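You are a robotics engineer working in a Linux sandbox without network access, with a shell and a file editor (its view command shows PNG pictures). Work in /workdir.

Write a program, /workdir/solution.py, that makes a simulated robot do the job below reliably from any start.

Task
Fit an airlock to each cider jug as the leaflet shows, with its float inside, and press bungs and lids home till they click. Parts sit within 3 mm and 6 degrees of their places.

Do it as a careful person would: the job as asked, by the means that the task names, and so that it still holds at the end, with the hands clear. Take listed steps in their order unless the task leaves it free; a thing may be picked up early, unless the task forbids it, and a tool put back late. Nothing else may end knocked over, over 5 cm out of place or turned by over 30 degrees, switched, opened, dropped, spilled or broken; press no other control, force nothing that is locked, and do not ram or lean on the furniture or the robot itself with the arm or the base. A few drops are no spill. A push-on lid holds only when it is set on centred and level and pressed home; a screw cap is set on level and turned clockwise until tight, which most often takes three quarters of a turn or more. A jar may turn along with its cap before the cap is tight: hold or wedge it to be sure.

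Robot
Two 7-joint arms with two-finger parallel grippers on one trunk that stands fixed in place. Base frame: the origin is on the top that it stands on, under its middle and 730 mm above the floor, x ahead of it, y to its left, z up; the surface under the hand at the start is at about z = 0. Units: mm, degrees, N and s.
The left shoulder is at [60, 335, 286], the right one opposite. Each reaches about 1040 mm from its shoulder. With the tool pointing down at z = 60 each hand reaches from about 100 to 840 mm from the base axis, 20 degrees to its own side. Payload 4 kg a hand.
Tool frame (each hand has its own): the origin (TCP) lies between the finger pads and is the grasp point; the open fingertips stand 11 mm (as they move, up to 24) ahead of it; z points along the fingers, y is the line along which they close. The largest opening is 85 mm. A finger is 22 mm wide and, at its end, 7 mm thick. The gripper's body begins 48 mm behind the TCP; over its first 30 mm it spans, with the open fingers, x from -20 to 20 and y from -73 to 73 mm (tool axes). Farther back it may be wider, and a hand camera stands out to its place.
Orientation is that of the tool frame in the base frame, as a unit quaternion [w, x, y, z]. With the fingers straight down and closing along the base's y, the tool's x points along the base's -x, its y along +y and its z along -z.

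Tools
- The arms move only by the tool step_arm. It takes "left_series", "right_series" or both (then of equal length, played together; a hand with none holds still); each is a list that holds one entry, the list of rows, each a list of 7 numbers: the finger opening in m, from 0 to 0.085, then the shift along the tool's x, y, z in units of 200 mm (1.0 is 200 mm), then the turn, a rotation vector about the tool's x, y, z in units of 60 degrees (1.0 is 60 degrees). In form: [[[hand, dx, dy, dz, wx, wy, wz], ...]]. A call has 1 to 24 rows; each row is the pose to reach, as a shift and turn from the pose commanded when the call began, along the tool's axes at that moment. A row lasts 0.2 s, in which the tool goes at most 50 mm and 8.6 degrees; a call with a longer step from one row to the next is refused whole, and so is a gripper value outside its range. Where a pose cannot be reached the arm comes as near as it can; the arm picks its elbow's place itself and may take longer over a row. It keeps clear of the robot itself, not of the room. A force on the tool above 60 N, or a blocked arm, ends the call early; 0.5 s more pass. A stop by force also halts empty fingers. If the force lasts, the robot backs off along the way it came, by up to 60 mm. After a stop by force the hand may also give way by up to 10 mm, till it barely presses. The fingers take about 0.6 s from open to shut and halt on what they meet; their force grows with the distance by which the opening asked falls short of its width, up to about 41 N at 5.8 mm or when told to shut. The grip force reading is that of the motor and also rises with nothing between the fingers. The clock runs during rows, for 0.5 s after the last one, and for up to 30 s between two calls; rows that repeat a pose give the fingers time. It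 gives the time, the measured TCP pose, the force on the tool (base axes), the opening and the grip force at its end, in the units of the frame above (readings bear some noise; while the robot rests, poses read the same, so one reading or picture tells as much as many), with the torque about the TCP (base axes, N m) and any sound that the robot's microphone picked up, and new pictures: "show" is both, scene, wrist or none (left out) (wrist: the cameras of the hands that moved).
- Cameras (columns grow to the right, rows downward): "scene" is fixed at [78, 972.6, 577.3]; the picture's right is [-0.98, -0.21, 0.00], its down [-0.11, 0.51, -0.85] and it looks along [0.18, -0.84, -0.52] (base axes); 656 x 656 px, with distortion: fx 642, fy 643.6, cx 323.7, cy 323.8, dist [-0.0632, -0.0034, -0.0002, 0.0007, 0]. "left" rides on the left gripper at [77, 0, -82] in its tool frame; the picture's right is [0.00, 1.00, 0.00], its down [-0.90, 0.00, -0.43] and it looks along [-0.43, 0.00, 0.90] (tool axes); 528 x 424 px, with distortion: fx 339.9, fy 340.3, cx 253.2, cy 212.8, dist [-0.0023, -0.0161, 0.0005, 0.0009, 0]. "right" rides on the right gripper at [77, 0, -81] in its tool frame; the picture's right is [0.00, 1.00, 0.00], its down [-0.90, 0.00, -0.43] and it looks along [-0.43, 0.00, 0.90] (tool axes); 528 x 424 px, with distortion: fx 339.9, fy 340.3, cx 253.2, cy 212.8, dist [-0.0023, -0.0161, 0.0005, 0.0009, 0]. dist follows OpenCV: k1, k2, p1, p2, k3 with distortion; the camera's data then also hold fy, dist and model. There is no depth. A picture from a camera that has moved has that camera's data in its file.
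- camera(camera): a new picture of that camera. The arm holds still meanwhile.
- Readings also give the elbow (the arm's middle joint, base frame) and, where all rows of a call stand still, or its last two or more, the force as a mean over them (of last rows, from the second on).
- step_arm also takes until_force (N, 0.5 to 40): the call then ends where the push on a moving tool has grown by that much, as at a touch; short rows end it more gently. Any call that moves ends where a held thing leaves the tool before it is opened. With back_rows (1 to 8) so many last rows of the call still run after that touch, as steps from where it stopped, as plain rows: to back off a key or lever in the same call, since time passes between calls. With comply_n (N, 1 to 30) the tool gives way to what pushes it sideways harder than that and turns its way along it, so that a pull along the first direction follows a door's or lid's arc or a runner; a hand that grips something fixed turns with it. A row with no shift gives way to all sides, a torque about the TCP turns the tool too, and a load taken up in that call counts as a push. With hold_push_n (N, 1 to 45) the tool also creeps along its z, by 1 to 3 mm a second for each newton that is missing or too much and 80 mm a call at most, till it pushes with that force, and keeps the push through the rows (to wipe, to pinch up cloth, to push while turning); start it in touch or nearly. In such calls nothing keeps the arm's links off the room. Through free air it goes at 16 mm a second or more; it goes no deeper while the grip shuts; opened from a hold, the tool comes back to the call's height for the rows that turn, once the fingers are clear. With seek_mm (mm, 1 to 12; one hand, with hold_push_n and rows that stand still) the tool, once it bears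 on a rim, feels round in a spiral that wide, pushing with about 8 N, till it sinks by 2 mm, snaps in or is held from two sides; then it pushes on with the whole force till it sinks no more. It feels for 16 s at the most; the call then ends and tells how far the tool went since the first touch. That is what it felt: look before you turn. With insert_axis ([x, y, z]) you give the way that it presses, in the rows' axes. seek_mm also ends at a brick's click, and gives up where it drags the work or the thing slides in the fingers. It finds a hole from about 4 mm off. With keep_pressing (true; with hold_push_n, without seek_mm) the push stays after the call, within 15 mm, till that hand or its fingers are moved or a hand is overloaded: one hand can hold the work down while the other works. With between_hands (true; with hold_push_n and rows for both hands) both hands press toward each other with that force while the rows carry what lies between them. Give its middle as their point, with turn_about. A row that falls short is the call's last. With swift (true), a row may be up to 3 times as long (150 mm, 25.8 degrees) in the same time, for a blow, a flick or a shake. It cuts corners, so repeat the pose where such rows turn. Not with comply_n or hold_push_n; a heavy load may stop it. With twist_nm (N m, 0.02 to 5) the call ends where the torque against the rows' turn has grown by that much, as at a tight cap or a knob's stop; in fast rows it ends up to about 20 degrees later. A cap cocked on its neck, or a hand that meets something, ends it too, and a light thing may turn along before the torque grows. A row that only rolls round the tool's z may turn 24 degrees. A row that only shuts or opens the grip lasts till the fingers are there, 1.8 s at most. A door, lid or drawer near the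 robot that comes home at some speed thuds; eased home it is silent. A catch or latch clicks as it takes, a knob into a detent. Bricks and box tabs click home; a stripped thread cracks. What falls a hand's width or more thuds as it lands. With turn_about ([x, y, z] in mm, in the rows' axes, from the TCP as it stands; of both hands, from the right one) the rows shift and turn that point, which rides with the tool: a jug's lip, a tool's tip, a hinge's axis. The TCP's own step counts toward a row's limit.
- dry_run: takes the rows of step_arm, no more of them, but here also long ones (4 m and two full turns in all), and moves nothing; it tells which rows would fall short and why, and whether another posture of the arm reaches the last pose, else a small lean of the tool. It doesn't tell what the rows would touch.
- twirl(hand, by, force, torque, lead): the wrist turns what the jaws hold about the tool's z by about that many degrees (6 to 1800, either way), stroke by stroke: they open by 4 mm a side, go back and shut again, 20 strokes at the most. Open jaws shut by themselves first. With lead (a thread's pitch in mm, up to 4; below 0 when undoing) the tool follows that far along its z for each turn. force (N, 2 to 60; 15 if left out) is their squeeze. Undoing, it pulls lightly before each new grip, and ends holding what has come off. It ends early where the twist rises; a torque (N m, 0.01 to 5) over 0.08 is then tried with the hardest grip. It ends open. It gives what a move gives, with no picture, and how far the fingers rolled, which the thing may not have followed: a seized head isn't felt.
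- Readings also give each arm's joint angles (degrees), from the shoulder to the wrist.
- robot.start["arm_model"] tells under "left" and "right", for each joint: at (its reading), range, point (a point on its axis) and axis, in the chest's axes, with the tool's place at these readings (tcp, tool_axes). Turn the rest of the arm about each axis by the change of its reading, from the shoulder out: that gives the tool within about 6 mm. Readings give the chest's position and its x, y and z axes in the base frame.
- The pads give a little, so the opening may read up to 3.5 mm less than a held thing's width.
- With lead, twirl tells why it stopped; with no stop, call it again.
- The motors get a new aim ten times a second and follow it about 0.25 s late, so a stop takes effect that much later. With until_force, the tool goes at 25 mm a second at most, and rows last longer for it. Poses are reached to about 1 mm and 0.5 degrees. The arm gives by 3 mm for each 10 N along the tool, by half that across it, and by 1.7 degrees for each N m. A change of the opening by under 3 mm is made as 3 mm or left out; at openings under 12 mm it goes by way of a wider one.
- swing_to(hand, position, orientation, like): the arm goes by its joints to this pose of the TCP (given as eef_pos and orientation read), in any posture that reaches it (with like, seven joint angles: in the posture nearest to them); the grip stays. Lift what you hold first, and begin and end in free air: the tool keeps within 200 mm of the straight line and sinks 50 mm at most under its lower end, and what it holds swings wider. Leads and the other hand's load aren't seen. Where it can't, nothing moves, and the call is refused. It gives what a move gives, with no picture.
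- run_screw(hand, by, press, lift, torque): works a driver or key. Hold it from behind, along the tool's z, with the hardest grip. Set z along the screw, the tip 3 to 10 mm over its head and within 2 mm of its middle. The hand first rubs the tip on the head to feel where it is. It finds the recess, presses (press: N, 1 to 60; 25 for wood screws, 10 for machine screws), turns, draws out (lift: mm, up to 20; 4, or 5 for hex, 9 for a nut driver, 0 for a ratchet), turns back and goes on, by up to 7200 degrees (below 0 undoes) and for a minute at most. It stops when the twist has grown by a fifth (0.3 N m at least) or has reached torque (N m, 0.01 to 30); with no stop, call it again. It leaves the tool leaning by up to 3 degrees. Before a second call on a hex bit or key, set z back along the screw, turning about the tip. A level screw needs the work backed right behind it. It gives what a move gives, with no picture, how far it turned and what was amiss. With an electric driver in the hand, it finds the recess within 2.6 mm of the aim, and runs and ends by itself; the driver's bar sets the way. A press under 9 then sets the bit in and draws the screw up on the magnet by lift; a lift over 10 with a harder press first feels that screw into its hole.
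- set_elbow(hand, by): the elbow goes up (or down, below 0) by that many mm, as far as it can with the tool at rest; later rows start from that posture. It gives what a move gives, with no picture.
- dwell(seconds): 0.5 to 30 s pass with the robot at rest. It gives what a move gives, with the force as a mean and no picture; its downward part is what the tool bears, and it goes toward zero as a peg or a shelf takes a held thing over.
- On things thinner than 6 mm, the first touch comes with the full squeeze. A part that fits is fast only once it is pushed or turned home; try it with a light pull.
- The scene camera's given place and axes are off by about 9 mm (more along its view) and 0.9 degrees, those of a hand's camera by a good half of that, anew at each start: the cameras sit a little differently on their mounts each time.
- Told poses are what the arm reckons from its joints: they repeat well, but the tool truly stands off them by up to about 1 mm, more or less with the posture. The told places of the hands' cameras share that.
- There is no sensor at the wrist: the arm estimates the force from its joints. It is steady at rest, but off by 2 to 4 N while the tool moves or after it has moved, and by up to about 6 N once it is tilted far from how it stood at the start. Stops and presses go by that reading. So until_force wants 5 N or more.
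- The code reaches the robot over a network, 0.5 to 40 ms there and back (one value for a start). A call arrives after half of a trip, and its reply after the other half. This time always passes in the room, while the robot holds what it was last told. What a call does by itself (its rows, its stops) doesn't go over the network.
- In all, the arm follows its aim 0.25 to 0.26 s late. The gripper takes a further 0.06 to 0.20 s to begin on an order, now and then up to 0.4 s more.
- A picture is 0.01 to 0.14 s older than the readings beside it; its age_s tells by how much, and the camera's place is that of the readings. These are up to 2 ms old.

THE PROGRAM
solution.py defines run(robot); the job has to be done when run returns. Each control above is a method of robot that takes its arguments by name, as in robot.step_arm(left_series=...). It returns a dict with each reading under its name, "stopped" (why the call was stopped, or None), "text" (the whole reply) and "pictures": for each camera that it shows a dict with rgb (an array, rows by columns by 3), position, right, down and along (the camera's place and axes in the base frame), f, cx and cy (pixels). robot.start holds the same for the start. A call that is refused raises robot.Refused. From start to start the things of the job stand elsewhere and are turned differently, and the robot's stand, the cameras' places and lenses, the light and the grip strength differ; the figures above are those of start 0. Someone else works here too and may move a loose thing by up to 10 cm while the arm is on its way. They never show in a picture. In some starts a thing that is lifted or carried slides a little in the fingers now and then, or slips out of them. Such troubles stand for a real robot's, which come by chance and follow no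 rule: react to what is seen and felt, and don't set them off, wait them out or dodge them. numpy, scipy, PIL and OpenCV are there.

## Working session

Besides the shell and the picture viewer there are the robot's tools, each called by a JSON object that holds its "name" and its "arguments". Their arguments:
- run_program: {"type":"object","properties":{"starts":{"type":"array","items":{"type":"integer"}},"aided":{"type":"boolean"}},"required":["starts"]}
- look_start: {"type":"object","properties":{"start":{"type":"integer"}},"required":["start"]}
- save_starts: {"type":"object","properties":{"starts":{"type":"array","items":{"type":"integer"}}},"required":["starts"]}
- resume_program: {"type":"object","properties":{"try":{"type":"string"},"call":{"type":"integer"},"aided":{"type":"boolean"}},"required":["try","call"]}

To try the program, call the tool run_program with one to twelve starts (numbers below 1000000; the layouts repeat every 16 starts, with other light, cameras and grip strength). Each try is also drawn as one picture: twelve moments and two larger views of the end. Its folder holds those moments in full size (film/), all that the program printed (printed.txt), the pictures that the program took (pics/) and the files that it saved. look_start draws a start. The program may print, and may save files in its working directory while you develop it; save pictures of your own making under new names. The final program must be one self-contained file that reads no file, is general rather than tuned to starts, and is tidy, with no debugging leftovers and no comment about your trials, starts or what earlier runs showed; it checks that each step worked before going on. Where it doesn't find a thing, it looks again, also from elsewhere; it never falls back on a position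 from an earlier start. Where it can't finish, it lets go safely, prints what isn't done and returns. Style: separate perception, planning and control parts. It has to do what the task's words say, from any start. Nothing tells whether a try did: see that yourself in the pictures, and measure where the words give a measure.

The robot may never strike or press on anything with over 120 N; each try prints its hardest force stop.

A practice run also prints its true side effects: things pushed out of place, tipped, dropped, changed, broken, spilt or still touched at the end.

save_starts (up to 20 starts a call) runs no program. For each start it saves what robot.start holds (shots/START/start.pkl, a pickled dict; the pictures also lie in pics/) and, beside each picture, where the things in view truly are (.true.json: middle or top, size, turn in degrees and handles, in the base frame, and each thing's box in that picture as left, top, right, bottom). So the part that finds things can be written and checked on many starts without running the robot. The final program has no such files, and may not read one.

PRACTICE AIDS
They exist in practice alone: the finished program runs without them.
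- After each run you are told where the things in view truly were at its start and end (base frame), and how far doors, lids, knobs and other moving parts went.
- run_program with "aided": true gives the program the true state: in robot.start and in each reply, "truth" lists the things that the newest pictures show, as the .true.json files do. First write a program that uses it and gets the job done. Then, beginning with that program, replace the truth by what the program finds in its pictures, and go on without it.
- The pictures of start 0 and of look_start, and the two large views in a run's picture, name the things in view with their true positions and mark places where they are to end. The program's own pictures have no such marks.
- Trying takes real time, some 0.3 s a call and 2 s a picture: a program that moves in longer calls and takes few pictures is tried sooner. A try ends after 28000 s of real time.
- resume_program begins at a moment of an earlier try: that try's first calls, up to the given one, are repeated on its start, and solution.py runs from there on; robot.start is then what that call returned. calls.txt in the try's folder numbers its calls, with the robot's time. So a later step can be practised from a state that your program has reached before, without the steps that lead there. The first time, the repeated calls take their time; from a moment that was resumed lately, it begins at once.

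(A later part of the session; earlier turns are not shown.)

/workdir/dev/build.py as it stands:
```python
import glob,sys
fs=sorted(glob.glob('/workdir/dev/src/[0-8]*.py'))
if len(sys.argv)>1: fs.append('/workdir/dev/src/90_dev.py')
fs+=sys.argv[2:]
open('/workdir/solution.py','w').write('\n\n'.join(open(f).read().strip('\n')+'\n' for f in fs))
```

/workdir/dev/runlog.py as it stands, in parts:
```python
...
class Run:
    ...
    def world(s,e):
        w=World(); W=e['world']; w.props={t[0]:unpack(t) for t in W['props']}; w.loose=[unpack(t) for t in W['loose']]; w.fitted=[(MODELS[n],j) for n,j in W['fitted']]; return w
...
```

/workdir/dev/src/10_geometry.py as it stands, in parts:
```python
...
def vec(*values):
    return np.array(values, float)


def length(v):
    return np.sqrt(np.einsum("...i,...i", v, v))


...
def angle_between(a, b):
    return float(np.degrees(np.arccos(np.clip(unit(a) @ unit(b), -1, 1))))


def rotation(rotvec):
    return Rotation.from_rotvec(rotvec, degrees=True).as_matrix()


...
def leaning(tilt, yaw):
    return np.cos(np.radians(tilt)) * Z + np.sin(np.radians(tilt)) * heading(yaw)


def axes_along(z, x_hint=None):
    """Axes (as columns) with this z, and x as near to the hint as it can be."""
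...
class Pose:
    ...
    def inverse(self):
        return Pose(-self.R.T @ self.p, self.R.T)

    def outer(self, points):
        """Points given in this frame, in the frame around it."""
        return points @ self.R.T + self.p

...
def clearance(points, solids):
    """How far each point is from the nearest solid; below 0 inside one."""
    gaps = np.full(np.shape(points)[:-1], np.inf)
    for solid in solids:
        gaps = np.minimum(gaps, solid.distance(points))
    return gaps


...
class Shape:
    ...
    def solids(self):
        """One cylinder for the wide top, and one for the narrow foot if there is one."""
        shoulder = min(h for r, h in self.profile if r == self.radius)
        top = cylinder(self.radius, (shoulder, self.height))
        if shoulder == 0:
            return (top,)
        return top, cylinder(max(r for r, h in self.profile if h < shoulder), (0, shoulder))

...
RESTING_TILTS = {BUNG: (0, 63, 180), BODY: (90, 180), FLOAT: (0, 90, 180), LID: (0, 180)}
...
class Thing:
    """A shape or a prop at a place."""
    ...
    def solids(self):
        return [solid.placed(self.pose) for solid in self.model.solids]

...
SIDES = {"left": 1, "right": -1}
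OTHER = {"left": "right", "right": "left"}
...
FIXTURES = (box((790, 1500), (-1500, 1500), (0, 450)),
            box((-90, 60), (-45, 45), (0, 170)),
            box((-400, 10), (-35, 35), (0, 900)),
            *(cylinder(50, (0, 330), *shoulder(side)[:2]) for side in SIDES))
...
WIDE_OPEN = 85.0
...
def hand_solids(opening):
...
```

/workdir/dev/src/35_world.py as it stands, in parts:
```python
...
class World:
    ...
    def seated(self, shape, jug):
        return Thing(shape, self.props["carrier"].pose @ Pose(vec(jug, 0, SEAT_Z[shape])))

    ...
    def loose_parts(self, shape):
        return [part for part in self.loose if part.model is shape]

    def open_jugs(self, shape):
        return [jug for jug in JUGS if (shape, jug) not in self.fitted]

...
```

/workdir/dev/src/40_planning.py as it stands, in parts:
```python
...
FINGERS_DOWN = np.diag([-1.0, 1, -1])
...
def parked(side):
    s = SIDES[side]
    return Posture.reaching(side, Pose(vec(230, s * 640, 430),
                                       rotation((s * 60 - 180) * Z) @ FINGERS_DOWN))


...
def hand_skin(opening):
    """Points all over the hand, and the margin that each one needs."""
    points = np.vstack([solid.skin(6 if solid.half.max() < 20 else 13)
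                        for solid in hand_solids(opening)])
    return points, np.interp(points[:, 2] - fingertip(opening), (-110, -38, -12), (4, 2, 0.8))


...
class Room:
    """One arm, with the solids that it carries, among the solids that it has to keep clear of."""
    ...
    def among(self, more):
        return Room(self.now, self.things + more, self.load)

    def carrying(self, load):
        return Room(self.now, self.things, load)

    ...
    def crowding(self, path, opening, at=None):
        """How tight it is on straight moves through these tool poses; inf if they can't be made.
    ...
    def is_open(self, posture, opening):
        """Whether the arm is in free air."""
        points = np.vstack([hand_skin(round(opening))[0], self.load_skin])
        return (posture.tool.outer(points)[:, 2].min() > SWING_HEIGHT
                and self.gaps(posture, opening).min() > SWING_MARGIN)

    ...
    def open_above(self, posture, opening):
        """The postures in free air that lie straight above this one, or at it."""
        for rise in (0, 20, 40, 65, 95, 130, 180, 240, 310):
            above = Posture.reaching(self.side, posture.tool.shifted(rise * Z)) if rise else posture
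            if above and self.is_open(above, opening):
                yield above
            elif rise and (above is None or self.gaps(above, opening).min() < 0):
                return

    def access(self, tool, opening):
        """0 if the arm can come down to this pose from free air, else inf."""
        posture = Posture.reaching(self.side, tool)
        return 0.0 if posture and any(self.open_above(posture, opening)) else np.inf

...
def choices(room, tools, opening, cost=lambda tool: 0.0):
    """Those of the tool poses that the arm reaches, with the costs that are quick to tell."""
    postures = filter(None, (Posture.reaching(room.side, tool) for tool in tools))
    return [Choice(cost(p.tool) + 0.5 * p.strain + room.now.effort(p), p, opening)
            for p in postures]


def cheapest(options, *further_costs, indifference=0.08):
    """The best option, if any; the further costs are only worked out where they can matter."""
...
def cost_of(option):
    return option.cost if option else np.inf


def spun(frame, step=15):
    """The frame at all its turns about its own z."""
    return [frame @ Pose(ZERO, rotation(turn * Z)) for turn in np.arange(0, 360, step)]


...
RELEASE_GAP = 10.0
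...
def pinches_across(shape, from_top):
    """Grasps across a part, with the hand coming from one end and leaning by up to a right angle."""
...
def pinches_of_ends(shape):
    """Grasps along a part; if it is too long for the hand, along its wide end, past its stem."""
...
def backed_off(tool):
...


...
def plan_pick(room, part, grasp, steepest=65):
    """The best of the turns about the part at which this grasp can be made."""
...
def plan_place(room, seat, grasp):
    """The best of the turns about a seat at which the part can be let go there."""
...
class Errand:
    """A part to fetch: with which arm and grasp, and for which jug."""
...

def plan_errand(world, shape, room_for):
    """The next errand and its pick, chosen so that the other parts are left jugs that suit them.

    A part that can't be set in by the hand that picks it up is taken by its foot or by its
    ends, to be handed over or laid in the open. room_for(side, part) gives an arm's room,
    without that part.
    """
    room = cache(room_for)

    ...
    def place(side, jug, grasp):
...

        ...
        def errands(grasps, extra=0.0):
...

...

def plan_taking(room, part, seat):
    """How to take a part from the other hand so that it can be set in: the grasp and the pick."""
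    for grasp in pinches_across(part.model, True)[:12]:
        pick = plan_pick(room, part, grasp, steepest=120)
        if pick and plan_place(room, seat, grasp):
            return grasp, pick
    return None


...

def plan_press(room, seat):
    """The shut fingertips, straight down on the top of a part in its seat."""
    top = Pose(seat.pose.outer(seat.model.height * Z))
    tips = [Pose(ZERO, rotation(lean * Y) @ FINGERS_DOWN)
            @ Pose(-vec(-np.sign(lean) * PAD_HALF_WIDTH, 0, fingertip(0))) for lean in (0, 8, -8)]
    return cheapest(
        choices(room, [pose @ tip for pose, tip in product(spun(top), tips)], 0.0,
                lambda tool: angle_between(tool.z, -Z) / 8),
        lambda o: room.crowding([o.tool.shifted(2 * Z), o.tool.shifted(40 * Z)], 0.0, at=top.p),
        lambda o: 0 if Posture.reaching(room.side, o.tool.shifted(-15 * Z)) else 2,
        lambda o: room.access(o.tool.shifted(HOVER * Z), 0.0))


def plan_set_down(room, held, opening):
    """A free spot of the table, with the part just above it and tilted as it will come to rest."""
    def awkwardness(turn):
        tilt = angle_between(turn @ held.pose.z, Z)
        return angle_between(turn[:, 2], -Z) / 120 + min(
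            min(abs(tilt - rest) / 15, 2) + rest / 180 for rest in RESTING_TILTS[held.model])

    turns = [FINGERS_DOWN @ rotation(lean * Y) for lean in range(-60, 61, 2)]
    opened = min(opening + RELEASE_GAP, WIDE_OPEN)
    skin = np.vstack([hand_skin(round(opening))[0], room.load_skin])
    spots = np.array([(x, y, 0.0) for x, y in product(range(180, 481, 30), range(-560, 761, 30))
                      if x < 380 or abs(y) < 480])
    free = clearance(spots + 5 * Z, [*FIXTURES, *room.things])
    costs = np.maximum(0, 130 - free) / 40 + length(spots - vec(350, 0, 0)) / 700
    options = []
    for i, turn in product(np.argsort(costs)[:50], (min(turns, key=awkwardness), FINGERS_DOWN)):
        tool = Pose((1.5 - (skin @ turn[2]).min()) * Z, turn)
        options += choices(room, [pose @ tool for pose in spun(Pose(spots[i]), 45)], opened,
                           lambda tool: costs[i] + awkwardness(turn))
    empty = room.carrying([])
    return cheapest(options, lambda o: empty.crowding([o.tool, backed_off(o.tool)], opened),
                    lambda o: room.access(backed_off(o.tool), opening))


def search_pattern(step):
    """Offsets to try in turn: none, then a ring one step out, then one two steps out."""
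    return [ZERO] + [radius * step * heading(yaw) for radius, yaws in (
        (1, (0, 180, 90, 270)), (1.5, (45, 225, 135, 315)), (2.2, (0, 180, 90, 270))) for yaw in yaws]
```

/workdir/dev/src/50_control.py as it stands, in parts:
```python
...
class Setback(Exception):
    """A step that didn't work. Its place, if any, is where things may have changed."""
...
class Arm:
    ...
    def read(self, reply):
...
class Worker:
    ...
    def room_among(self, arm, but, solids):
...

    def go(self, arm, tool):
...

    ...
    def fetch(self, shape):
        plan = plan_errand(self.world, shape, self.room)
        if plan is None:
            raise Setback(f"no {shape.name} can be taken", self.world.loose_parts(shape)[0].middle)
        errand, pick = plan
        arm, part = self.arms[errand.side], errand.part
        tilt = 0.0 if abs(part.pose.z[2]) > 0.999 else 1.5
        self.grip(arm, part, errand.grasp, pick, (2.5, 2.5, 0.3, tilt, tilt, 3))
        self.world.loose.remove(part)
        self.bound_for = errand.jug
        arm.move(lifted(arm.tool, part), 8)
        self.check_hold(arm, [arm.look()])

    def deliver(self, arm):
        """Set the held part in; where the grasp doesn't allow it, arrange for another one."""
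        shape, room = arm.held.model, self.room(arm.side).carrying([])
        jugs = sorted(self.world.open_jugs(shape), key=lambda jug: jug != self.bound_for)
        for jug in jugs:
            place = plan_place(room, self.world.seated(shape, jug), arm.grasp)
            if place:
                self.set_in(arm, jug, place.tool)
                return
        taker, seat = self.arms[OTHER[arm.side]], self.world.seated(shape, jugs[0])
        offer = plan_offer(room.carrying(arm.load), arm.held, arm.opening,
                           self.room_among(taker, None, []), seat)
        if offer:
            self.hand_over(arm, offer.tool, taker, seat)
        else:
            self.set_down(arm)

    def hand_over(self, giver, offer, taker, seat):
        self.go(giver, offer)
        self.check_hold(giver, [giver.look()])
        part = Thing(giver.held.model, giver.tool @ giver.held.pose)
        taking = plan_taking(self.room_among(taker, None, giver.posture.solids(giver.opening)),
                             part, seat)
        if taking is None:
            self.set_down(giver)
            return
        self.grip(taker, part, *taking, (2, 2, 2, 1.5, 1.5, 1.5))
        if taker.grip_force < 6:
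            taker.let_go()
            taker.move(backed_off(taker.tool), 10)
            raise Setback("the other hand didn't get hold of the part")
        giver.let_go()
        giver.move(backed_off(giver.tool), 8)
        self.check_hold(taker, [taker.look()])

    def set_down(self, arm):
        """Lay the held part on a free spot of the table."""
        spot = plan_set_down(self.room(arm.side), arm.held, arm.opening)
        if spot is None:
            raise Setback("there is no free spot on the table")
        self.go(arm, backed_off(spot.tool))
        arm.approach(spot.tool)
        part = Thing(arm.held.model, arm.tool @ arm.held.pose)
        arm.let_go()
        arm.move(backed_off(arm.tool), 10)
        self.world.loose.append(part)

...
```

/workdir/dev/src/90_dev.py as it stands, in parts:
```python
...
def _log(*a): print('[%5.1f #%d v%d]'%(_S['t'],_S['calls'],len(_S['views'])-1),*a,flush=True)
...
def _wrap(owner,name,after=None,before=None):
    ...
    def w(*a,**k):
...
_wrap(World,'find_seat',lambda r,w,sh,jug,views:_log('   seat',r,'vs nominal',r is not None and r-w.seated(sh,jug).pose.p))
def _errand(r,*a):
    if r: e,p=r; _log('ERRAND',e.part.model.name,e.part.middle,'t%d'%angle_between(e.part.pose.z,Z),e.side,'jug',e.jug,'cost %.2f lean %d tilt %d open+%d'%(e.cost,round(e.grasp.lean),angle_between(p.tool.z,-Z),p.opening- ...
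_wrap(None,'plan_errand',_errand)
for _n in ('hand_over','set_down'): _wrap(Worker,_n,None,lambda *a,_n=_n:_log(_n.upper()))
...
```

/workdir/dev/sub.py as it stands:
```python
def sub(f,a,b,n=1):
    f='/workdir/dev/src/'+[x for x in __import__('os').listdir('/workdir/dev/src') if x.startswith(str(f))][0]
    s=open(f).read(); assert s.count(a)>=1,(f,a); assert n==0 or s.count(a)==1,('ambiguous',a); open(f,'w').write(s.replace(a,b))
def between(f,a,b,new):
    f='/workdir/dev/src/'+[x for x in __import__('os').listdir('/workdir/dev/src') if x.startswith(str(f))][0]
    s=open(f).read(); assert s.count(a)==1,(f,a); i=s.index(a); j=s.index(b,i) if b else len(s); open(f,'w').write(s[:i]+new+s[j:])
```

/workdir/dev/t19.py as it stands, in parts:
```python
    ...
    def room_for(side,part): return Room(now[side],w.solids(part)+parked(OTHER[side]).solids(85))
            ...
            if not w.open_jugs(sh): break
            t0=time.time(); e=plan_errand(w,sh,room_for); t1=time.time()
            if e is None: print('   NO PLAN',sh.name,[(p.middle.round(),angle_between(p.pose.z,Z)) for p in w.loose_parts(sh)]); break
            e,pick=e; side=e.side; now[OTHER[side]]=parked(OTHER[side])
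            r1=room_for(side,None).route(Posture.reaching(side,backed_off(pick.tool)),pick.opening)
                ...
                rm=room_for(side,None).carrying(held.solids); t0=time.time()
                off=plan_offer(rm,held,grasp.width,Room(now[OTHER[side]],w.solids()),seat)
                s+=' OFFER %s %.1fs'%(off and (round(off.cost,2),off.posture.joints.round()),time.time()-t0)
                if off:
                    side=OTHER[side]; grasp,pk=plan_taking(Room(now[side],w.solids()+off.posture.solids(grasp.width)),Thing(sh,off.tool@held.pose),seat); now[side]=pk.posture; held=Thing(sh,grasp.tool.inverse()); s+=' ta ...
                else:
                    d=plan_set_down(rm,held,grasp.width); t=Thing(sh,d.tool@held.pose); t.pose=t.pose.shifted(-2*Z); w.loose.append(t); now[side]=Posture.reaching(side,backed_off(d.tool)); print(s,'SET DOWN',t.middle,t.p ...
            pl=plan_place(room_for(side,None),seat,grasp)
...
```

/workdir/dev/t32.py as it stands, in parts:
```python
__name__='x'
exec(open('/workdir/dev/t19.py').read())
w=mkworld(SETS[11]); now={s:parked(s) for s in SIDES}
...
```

```bash
cd /workdir && cat > /tmp/e1.py <<'EOF'
exec(open('/workdir/dev/sub.py').read())
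sub(40,"for rise in (0, 20, 40, 65, 95, 130, 180, 240, 310):","for rise in (0, 20, 40, 65, 90, 115, 145, 175, 210, 250, 310):")
between(40,"def plan_errand(world, shape, room_for):","def plan_press(room, seat):",'''class Errands:
    """The ways in which the parts of one shape can get to the open jugs.

    room_for(side, part) gives an arm's room, without that part.
    """

    def __init__(self, world, shape, room_for):
        self.shape, self.parts, self.jugs = shape, world.loose_parts(shape), world.open_jugs(shape)
        room = cache(room_for)
        self.pick = cache(lambda side, part, grasp: plan_pick(room(side, part), part, grasp))
        self.place = cache(lambda side, jug, grasp: plan_place(room(side, None),
                                                               world.seated(shape, jug), grasp))

    def best(self, part, jug, grasps, extra, *costs):
        return cheapest([Errand(grasp.cost + extra, part, side, grasp, jug)
                         for grasp, side in product(grasps, SIDES)],
                        *costs, lambda e: cost_of(self.pick(e.side, e.part, e.grasp)),
                        indifference=0.15)

    def direct(self, part, jug):
        """The hand that picks the part up sets it in."""
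        return self.best(part, jug, pinches_across(self.shape, True), 0,
                         lambda e: cost_of(self.place(e.side, e.jug, e.grasp)))

    def roundabout(self, part, jug):
        """The part is taken as it can be, to be handed over or laid in the open."""
        by_foot = [*pinches_across(self.shape, False), *pinches_of_ends(self.shape)]
        return min(self.best(part, jug, by_foot, 5 + (jug == 0)),
                   self.best(part, jug, pinches_across(self.shape, True), 7), key=cost_of)

    def is_handy(self, part):
        return any(self.direct(part, jug) for jug in self.jugs)

    def first(self):
        """The next errand, chosen so that the other parts are left jugs that suit them."""
        table = {pair: self.direct(*pair) or self.roundabout(*pair)
                 for pair in product(self.parts, self.jugs)}
        rounds = [[table[pair] for pair in zip(self.parts, order)]
                  for order in permutations(self.jugs)]
        easiest = min(rounds, key=lambda errands: sum(min(cost_of(e), 50) for e in errands))
        return min(easiest, key=cost_of)


def placing_grasps(room, seats):
    """The best few grasps with which this arm could set a part into one of the seats."""
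    return [grasp for grasp in pinches_across(seats[0].model, True)[:12]
            if any(plan_place(room, seat, grasp) for seat in seats)]


def plan_taking(room, part, grasps):
    """The first of the grasps with which a part can be taken from the other hand, and the pick."""
    picks = ((grasp, plan_pick(room, part, grasp, steepest=120)) for grasp in grasps)
    return next(((grasp, pick) for grasp, pick in picks if pick), None)


def plan_offer(room, held, opening, taker_room, grasps):
    """Where to hold a part out so that the other hand can take it with one of the grasps."""
    top = held.pose.outer((held.model.height + 10) * Z)
    if not grasps or clearance(top, hand_solids(opening)) < 8:
        return None
    s = SIDES[room.side]
    frames = [Pose(vec(380, y, 400), axes_along(leaning(tilt, yaw)))
              for y, tilt, yaw in product((0, 120 * s), (90, 50), (-90 * s, -115 * s))]
    tools = [pose @ held.pose.inverse() for frame in frames for pose in spun(frame, 30)]

    def taking_cost(option):
        taking = plan_taking(taker_room.among(option.posture.solids(opening)),
                             Thing(held.model, option.tool @ held.pose), grasps)
        return max(0.0, taking[0].cost + taking[1].cost - 1.5) if taking else np.inf

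    return cheapest(choices(room, tools, opening),
                    lambda o: 0 if room.is_open(o.posture, opening) else np.inf,
                    lambda o: room.crowding([o.tool, backed_off(o.tool)], opening), taking_cost)


''')
between(40,"def plan_set_down(room, held, opening):","def search_pattern(step):",'''def plan_set_down(room, held, opening, is_handy):
    """A free spot of the table, with the part just above it and tilted as it will come to rest.

    It is turned so that is_handy(part) holds, if that can be.
    """
    def awkwardness(turn):
        tilt = angle_between(turn @ held.pose.z, Z)
        return angle_between(turn[:, 2], -Z) / 120 + min(
            min(abs(tilt - rest) / 15, 2) + rest / 180 for rest in RESTING_TILTS[held.model])

    turns = [FINGERS_DOWN @ rotation(lean * Y) for lean in range(-60, 61, 2)]
    opened, empty = min(opening + RELEASE_GAP, WIDE_OPEN), room.carrying([])
    skin = np.vstack([hand_skin(round(opening))[0], room.load_skin])
    spots = np.array([(x, y, 0.0) for x, y in product(range(180, 481, 30), range(-560, 761, 30))
                      if x < 380 or abs(y) < 480])
    free = clearance(spots + 5 * Z, [*FIXTURES, *room.things])
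    costs = np.maximum(0, 160 - free) / 40 + length(spots - vec(350, 0, 0)) / 700

    def best_spot(yaw):
        options = []
        for i, turn in product(np.argsort(costs)[:50], (min(turns, key=awkwardness), FINGERS_DOWN)):
            tool = Pose(spots[i] + (1.5 - (skin @ turn[2]).min()) * Z, rotation(yaw * Z) @ turn)
            options += choices(room, [tool], opened, lambda tool: costs[i] + awkwardness(turn))
        return cheapest(options, lambda o: empty.crowding([o.tool, backed_off(o.tool)], opened),
                        lambda o: room.access(backed_off(o.tool), opening))

    return cheapest(filter(None, map(best_spot, range(0, 360, 45))),
                    lambda o: 0 if is_handy(Thing(held.model, o.tool @ held.pose)) else 2)


''')
sub(50,'''        plan = plan_errand(self.world, shape, self.room)
        if plan is None:
            raise Setback(f"no {shape.name} can be taken", self.world.loose_parts(shape)[0].middle)
        errand, pick = plan
        arm, part = self.arms[errand.side], errand.part
''','''        errands = Errands(self.world, shape, self.room)
        errand = errands.first()
        if errand is None:
            raise Setback(f"no {shape.name} can be taken", errands.parts[0].middle)
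        arm, part = self.arms[errand.side], errand.part
        pick = errands.pick(arm.side, part, errand.grasp)
''')
between(50,"        taker, seat = self.arms[OTHER[arm.side]]","        self.go(giver, offer)",'''        taker = self.arms[OTHER[arm.side]]
        taker_room = self.room_among(taker, None, [])
        grasps = placing_grasps(taker_room, [self.world.seated(shape, jug) for jug in jugs])
        offer = plan_offer(room.carrying(arm.load), arm.held, arm.opening, taker_room, grasps)
        if offer:
            self.hand_over(arm, offer.tool, taker, grasps)
        else:
            self.set_down(arm)

    def hand_over(self, giver, offer, taker, grasps):
''')
sub(50,"                             part, seat)\n","                             part, grasps)\n")
sub(50,'''        spot = plan_set_down(self.room(arm.side), arm.held, arm.opening)
''','''        afterwards = Errands(self.world, arm.held.model, lambda side, part: Room(
            parked(side), self.world.solids() + parked(OTHER[side]).solids(WIDE_OPEN)))
        spot = plan_set_down(self.room(arm.side), arm.held, arm.opening, afterwards.is_handy)
''')
sub(90,'''def _errand(r,*a):
    if r: e,p=r; _log(''','''def _errand(e,E):
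    if e: p=E.pick(e.side,e.part,e.grasp); _log(''')
sub(90,"_wrap(None,'plan_errand',_errand)","_wrap(Errands,'first',_errand)")
s=open('/workdir/dev/t19.py').read()
s=s.replace("e=plan_errand(w,sh,room_for);","E=Errands(w,sh,room_for); e=E.first();").replace("e,pick=e;","pick=E.pick(e.side,e.part,e.grasp);")
s=s.replace("off=plan_offer(rm,held,grasp.width,Room(now[OTHER[side]],w.solids()),seat)","tr=Room(now[OTHER[side]],w.solids()); G=placing_grasps(tr,[w.seated(sh,j) for j in w.open_jugs(sh)]); off=plan_offer(rm,held,grasp.width,tr,G)")
s=s.replace("Thing(sh,off.tool@held.pose),seat); now[side]","Thing(sh,off.tool@held.pose),G); e=replace(e,jug=[j for j in w.open_jugs(sh) if plan_place(room_for(side,None),w.seated(sh,j),grasp)][0]); seat=w.seated(sh,e.jug); now[side]")
s=s.replace("d=plan_set_down(rm,held,grasp.width);","t0=time.time(); d=plan_set_down(rm,held,grasp.width,Errands(w,sh,lambda s,p:Room(parked(s),w.solids()+parked(OTHER[s]).solids(85))).is_handy);").replace("d.cost); continue","d.cost,'%.1fs'%(time.time()-t0)); continue")
open('/workdir/dev/t19.py','w').write(s)
EOF
python /tmp/e1.py && export OMP_NUM_THREADS=1 OPENBLAS_NUM_THREADS=1 && (timeout 550 python dev/t19.py 6 10 > /tmp/o1.txt 2>&1 & timeout 550 python dev/t19.py 11 9 3 > /tmp/o2.txt 2>&1; wait); cut -c1-230 /tmp/o1.txt /tmp/o2.txt
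```

```text
[-61.26   5.6    0.    78.02   0.    96.38   1.26] 1.530555893832145e-13 2.0399493967905296e-16 1.1457157353758233e-13
[0.0, 0.0, 0.0, 0.15, 0.0, 0.0, 0.0]
[-61.26   5.6    0.    78.02  -0.    96.38   1.26] 1.530555893832145e-13 3.3306690738754696e-16 1.1457157353758233e-13
[0.0, 0.0, 0.0, 0.29, 0.0, 0.06, 0.0]
start22
  bung  t  0 left  jug   0 cost 0.31 (g 0.00 p 0.21) lean    0 tilt  0 open+18  2.6s r1 [430, 152] | place 0.05 drop 1 looks [(-45, 0, 0), (-45, -65, 0)] r2 [177, 255] 0.1s press ('left', 0.01)
  bung  t  0 left  jug 100 cost 0.25 (g 0.00 p 0.22) lean    0 tilt  0 open+18  1.7s r1 [235, 177] | place 0.08 drop 1 looks [(-45, 0, 0), (-45, -65, 0)] r2 [202, 255] 0.1s press ('left', 0.01)
  bung  t 64 left  jug-100 cost 0.97 (g 0.69 p 0.21) lean   45 tilt 19 open+18  1.2s r1 [215, 164] | place 0.17 drop 1 looks [(-32, -65, -32), (-53, 0, -53)] r2 [164, 216] 0.1s press ('left', 0.06)
  body  t  0 left  jug   0 cost 0.18 (g 0.00 p 0.13) lean    0 tilt  0 open+18  11.6s r1 [281, 150] | place 0.06 drop 0 looks [(-45, 0, 0), (0, -65, 0)] r2 [215, 275] 0.1s
  body  t  0 left  jug-100 cost 0.16 (g 0.00 p 0.14) lean    0 tilt  0 open+18  11.3s r1 [275, 183] | place 0.09 drop 0 looks [(-45, 0, 0), (0, -65, 0)] r2 [228, 275] 0.1s
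  body  t 90 left  jug 100 cost 7.86 (g 2.25 p 0.61) lean   90 tilt 14 open+18  10.4s r1 [365, 143] OFFER None 0.1s SET DOWN [ 254.97 -282.05   16.  ] [ 0.71 -0.71  0.  ] 1.0293121662620857 1.3s
  body  t 90 right jug 100 cost 1.18 (g 0.55 p 0.49) lean   45 tilt 45 open+18  1.2s r1 [430, 163] | place 0.12 drop 0 looks [(-53, 35, -53), (-32, -65, -32)] r2 [188, 276] 0.1s
  float t  0 left  jug-100 cost 0.25 (g 0.00 p 0.13) lean    0 tilt  0 open+18  0.7s r1 [430, 154] | place 0.06 drop 27 looks [(-45, 0, 0), (-45, -65, 0)] r2 [179, 317] 0.1s
  float t  0 left  jug   0 cost 0.29 (g 0.00 p 0.27) lean    0 tilt  0 open+18  0.5s r1 [317, 143] | place 0.09 drop 27 looks [(-45, 0, 0), (-45, 65, 0)] r2 [188, 337] 0.1s
  float t  0 left  jug 100 cost 0.39 (g 0.24 p 0.14) lean  -10 tilt  9 open+18  0.3s r1 [337, 213] | place 0.04 drop 27 looks [(-44, 0, 8), (-44, -65, 8)] r2 [189, 318] 0.1s
  lid   t  0 left  jug   0 cost 0.13 (g 0.00 p 0.11) lean    0 tilt  0 open+18  0.2s r1 [298, 163] | place 0.05 drop 1 looks [(-45, 0, 0), (-45, -65, 0)] r2 [163, 292] 0.1s press ('left', 0.01)
  lid   t  0 left  jug 100 cost 0.13 (g 0.00 p 0.10) lean    0 tilt  0 open+18  0.1s r1 [292, 243] | place 0.06 drop 1 looks [(-45, 0, 0), (-45, -65, 0)] r2 [188, 292] 0.1s press ('left', 0.01)
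  lid   t  0 left  jug-100 cost 0.17 (g 0.00 p 0.12) lean    0 tilt  0 open+18  0.1s r1 [292, 163] | place 0.04 drop 1 looks [(-45, 0, 0), (-45, -65, 0)] r2 [163, 272] 0.1s press ('left', 0.01)
start29
  bung  t  0 left  jug-100 cost 0.36 (g 0.00 p 0.23) lean    0 tilt  0 open+18  2.1s r1 [430, 177] | place 0.04 drop 1 looks [(-45, 0, 0), (-45, -65, 0)] r2 [177, 235] 0.1s press ('left', 0.01)
  bung  t  0 left  jug   0 cost 0.39 (g 0.00 p 0.10) lean    0 tilt  0 open+18  1.0s r1 [215, 152] | place 0.33 drop 1 looks [(-45, 0, 0), (-45, -65, 0)] r2 [177, 215] 0.1s press ('right', 0.16)
  bung  t  0 right jug 100 cost 0.61 (g 0.20 p 0.22) lean  -10 tilt 10 open+18  0.5s r1 [430, 152] | place 0.13 drop 1 looks [(-6, 0, -34), (0, 65, 0)] r2 [203, 251] 0.1s press ('right', 1.11)
  body  t  0 left  jug   0 cost 0.29 (g 0.00 p 0.15) lean    0 tilt  0 open+18  0.5s r1 [430, 163] | place 0.12 drop 0 looks [(-45, 0, 0), (0, -65, 0)] r2 [228, 275] 0.1s
  body  t  0 left  jug-100 cost 0.17 (g 0.00 p 0.15) lean    0 tilt  0 open+18  0.3s r1 [295, 170] | place 0.09 drop 0 looks [(-45, 0, 0), (0, -65, 0)] r2 [215, 315] 0.1s
  body  t  0 left  jug 100 cost 0.45 (g 0.20 p 0.18) lean  -10 tilt  9 open+18  0.3s r1 [295, 164] | place 0.05 drop 0 looks [(-44, 0, 8), (0, -65, 0)] r2 [230, 297] 0.1s
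  float t  0 left  jug   0 cost 0.26 (g 0.00 p 0.22) lean    0 tilt  0 open+18  5.8s r1 [297, 154] | place 0.07 drop 27 looks [(-45, 0, 0), (-45, -65, 0)] r2 [179, 297] 0.1s
  float t  0 left  jug 100 cost 0.59 (g 0.24 p 0.34) lean  -10 tilt  9 open+18  4.5s r1 [297, 163] | place 0.05 drop 27 looks [(-44, 0, 8), (-44, 65, 8)] r2 [189, 363] 0.1s
  float t 89 left  jug-100 cost 8.74 (g 1.12 p 0.62) lean  -90 tilt  0 open+18  3.3s r1 [298, 161] OFFER None 7.4s SET DOWN [ 498. -200.   10.] [-1.  0.  0.] 0.9521945962446192 1.2s
  float t 89 right jug-100 cost 1.53 (g 1.04 p 0.28) lean   82 tilt 10 open+18  1.3s r1 [430, 159] | place 0.14 drop 27 looks [(-15, 0, -109), (63, 0, -54)] r2 [209, 287] 0.1s
  lid   t  0 left  jug   0 cost 0.31 (g 0.00 p 0.21) lean    0 tilt  0 open+18  0.6s r1 [430, 243] | place 0.06 drop 1 looks [(-45, 0, 0), (-45, -65, 0)] r2 [163, 272] 0.1s press ('left', 0.01)
  lid   t  0 left  jug 100 cost 0.20 (g 0.00 p 0.12) lean    0 tilt  0 open+18  0.5s r1 [312, 163] | place 0.12 drop 1 looks [(-45, 0, 0), (-45, -65, 0)] r2 [163, 312] 0.1s press ('left', 0.02)
  lid   t  0 left  jug-100 cost 0.49 (g 0.27 p 0.16) lean  -10 tilt  9 open+18  0.3s r1 [337, 213] | place 0.03 drop 1 looks [(-44, 0, 8), (-44, 65, 8)] r2 [164, 363] 0.1s press ('left', 0.02)
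[-61.26   5.6    0.    78.02   0.    96.38   1.26] 1.530555893832145e-13 2.0399493967905296e-16 1.1457157353758233e-13
[0.0, 0.0, 0.0, 0.15, 0.0, 0.0, 0.0]
[-61.26   5.6    0.    78.02  -0.    96.38   1.26] 1.530555893832145e-13 3.3306690738754696e-16 1.1457157353758233e-13
[0.0, 0.0, 0.0, 0.29, 0.0, 0.06, 0.0]
start30
  bung  t  0 left  jug 100 cost 0.27 (g 0.00 p 0.19) lean    0 tilt  0 open+18  6.2s r1 [430, 152] | place 0.09 drop 1 looks [(-45, 0, 0), (-45, -65, 0)] r2 [177, 235] 0.1s press ('left', 0.01)
  bung  t 63 right jug   0 cost 1.14 (g 0.70 p 0.29) lean   60 tilt 20 open+18  5.0s r1 [430, 164] | place 0.09 drop 1 looks [(-38, 0, -65), (-22, -65, -39)] r2 [164, 303] 0.2s press ('right', 0.07)
  bung  t 66 right jug-100 cost 2.22 (g 1.27 p 0.89) lean   90 tilt 24 open+18  3.2s r1 [253, 187] | place 0.11 drop 7 looks [(0, -65, -110), (0, 0, 0)] r2 [187, 197] 0.1s press ('right', 0.09)
  body  t  0 left  jug 100 cost 0.21 (g 0.00 p 0.14) lean    0 tilt  0 open+18  0.1s r1 [430, 163] | place 0.04 drop 0 looks [(-45, 0, 0), (0, -65, 0)] r2 [228, 275] 0.1s
  body  t  0 left  jug   0 cost 0.14 (g 0.00 p 0.11) lean    0 tilt  0 open+18  0.1s r1 [295, 183] | place 0.07 drop 0 looks [(-45, 0, 0), (0, -65, 0)] r2 [228, 365] 0.1s
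  body  t  0 left  jug-100 cost 0.16 (g 0.00 p 0.13) lean    0 tilt  0 open+18  0.0s r1 [295, 150] | place 0.08 drop 0 looks [(-45, 0, 0), (0, -65, 0)] r2 [215, 340] 0.1s
  float t  0 left  jug-100 cost 0.15 (g 0.00 p 0.14) lean    0 tilt  0 open+18  5.0s r1 [295, 154] | place 0.07 drop 27 looks [(-45, 0, 0), (-45, -65, 0)] r2 [179, 317] 0.1s
  float t  0 left  jug   0 cost 0.41 (g 0.24 p 0.16) lean  -10 tilt  9 open+18  4.3s r1 [337, 213] | place 0.07 drop 27 looks [(-44, 0, 8), (-44, -65, 8)] r2 [189, 413] 0.1s
  float t 89 left  jug 100 cost 6.74 (g 1.19 p 0.55) lean  -98 tilt 10 open+18  3.3s r1 [298, 160] OFFER (0.06, array([ -5.,   2.,   0., 102., -48.,  84., -75.])) 0.1s take 0.33 [ 45.   1.   0.  97. -19.  43. -73.] | place 0.06 dr
  lid   t  0 right jug   0 cost 0.15 (g 0.00 p 0.13) lean    0 tilt  0 open+18  0.2s r1 [299, 163] | place 0.08 drop 1 looks [(-45, 0, 0), (-45, 65, 0)] r2 [188, 292] 0.1s press ('right', 0.01)
  lid   t  0 right jug-100 cost 0.16 (g 0.00 p 0.12) lean    0 tilt  0 open+18  0.1s r1 [312, 188] | place 0.03 drop 1 looks [(-45, 0, 0), (-45, 65, 0)] r2 [243, 292] 0.1s press ('right', 0.01)
  lid   t  0 left  jug 100 cost 0.26 (g 0.00 p 0.20) lean    0 tilt  0 open+18  0.0s r1 [430, 179] | place 0.08 drop 1 looks [(-45, 0, 0), (-45, -65, 0)] r2 [154, 272] 0.1s press ('left', 0.01)
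start28
  bung  t  0 left  jug-100 cost 0.37 (g 0.00 p 0.21) lean    0 tilt  0 open+18  2.1s r1 [430, 227] | place 0.03 drop 1 looks [(-45, 0, 0), (-45, -65, 0)] r2 [177, 235] 0.1s press ('left', 0.0)
  bung  t  0 left  jug 100 cost 0.37 (g 0.20 p 0.10) lean   10 tilt  9 open+18  0.8s r1 [235, 152] | place 0.10 drop 1 looks [(-44, 0, -8), (-44, 65, -8)] r2 [178, 236] 0.1s press ('left', 0.01)
  bung  t  0 left  jug   0 cost 0.69 (g 0.41 p 0.27) lean   20 tilt 20 open+18  0.3s r1 [216, 150] | place 0.08 drop 1 looks [(-42, 0, -15), (-42, -65, -15)] r2 [179, 237] 0.1s press ('left', 0.03)
  body  t  0 left  jug 100 cost 0.14 (g 0.00 p 0.11) lean    0 tilt  0 open+18  0.2s r1 [217, 163] | place 0.04 drop 0 looks [(-45, 0, 0), (0, 65, 0)] r2 [228, 275] 0.1s
  body  t  0 left  jug-100 cost 0.18 (g 0.00 p 0.14) lean    0 tilt  0 open+18  0.1s r1 [295, 163] | place 0.07 drop 0 looks [(-45, 0, 0), (0, 65, 0)] r2 [228, 275] 0.1s
  body  t  0 left  jug   0 cost 0.34 (g 0.00 p 0.30) lean    0 tilt  0 open+18  0.2s r1 [295, 163] | place 0.05 drop 0 looks [(-45, 0, 0), (0, 65, 0)] r2 [228, 275] 0.1s
  float t  0 right jug   0 cost 0.36 (g 0.00 p 0.22) lean    0 tilt  0 open+18  3.8s r1 [450, 163] | place 0.06 drop 27 looks [(-45, 0, 0), (-45, 65, 0)] r2 [188, 297] 0.1s
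  float t  0 right jug 100 cost 0.13 (g 0.00 p 0.11) lean    0 tilt  0 open+18  3.1s r1 [317, 163] | place 0.04 drop 27 looks [(-45, 0, 0), (-45, 65, 0)] r2 [188, 337] 0.1s
  float t 90 left  jug-100 cost 1.93 (g 1.27 p 0.31) lean   90 tilt 14 open+18  2.3s r1 [430, 208] | place 0.32 drop 32 looks [(0, 65, -110), (70, 0, -75)] r2 [158, 279] 0.1s
  lid   t  0 right jug-100 cost 0.52 (g 0.27 p 0.15) lean  -10 tilt  9 open+18  1.0s r1 [430, 163] | place 0.05 drop 1 looks [(-44, 0, 8), (-44, 65, 8)] r2 [164, 338] 0.1s press ('right', 0.01)
  lid   t  0 right jug   0 cost 0.51 (g 0.27 p 0.21) lean  -10 tilt 10 open+18  0.6s r1 [313, 188] | place 0.06 drop 1 looks [(-44, 0, 8), (-44, 65, 8)] r2 [274, 293] 0.1s press ('right', 0.01)
  lid   t  0 right jug 100 cost 0.56 (g 0.27 p 0.27) lean  -10 tilt 10 open+18  0.1s r1 [313, 163] | place 0.11 drop 1 looks [(-44, 0, 8), (-44, -65, 8)] r2 [164, 313] 0.1s press ('right', 0.01)
start19
  bung  t  0 left  jug   0 cost 0.29 (g 0.00 p 0.19) lean    0 tilt  0 open+18  2.6s r1 [430, 152] | place 0.05 drop 1 looks [(-45, 0, 0), (-45, -65, 0)] r2 [177, 215] 0.1s press ('left', 0.01)
  bung  t  0 left  jug 100 cost 0.30 (g 0.00 p 0.26) lean    0 tilt  0 open+18  1.6s r1 [235, 177] | place 0.08 drop 1 looks [(-45, 0, 0), (-45, -65, 0)] r2 [202, 235] 0.1s press ('left', 0.01)
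  bung  t 65 left  jug-100 cost 1.00 (g 0.69 p 0.23) lean   45 tilt 21 open+18  1.0s r1 [215, 163] | place 0.18 drop 1 looks [(-32, -65, -32), (-53, 0, -53)] r2 [163, 216] 0.1s press ('left', 0.05)
  body  t  0 left  jug 100 cost 0.18 (g 0.00 p 0.13) lean    0 tilt  0 open+18  5.6s r1 [256, 170] | place 0.05 drop 0 looks [(-45, 0, 0), (0, -65, 0)] r2 [215, 275] 0.1s
  body  t  0 left  jug   0 cost 0.14 (g 0.00 p 0.11) lean    0 tilt  0 open+18  4.1s r1 [295, 163] | place 0.07 drop 0 looks [(-45, 0, 0), (0, 65, 0)] r2 [228, 275] 0.1s
  body  t 89 left  jug-100 cost 6.25 (g 0.70 p 0.55) lean  120 tilt 30 open+18  3.0s r1 [315, 152] OFFER (0.06, array([  3.,  -7.,   0., 108., -42.,  70., 132.])) 0.1s take 0.51 [  22.   -1.    0.  133. -102.   52.  -81.] | place 
  float t  0 left  jug-100 cost 0.36 (g 0.00 p 0.25) lean    0 tilt  0 open+18  2.8s r1 [152, 163] | place 0.11 drop 27 looks [(-45, 0, 0), (-45, -65, 0)] r2 [188, 337] 0.1s
  float t  0 left  jug   0 cost 0.41 (g 0.24 p 0.17) lean  -10 tilt  9 open+18  2.0s r1 [387, 163] | place 0.06 drop 27 looks [(-44, 0, 8), (-44, -65, 8)] r2 [189, 413] 0.1s
  float t 89 left  jug 100 cost 1.86 (g 1.04 p 0.13) lean   82 tilt 10 open+18  1.2s r1 [298, 160] | place 0.65 drop 27 looks [(-10, 65, -74), (35, 0, -5)] r2 [160, 287] 0.0s
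  lid   t  0 left  jug 100 cost 0.24 (g 0.00 p 0.18) lean    0 tilt  0 open+18  0.1s r1 [327, 308] | place 0.07 drop 1 looks [(-45, 0, 0), (-45, -65, 0)] r2 [163, 292] 0.1s press ('left', 0.01)
  lid   t  0 left  jug   0 cost 0.15 (g 0.00 p 0.12) lean    0 tilt  0 open+18  0.1s r1 [292, 163] | place 0.04 drop 1 looks [(-45, 0, 0), (-45, -65, 0)] r2 [163, 292] 0.1s press ('left', 0.01)
  lid   t  0 left  jug-100 cost 0.13 (g 0.00 p 0.11) lean    0 tilt  0 open+18  0.0s r1 [292, 163] | place 0.04 drop 1 looks [(-45, 0, 0), (-45, -65, 0)] r2 [163, 272] 0.1s press ('left', 0.01)
```

```bash
cd /workdir && python dev/build.py dev && python -c "import ast;ast.parse(open('solution.py').read())" && wc -l solution.py
```

```text
2257 solution.py
```

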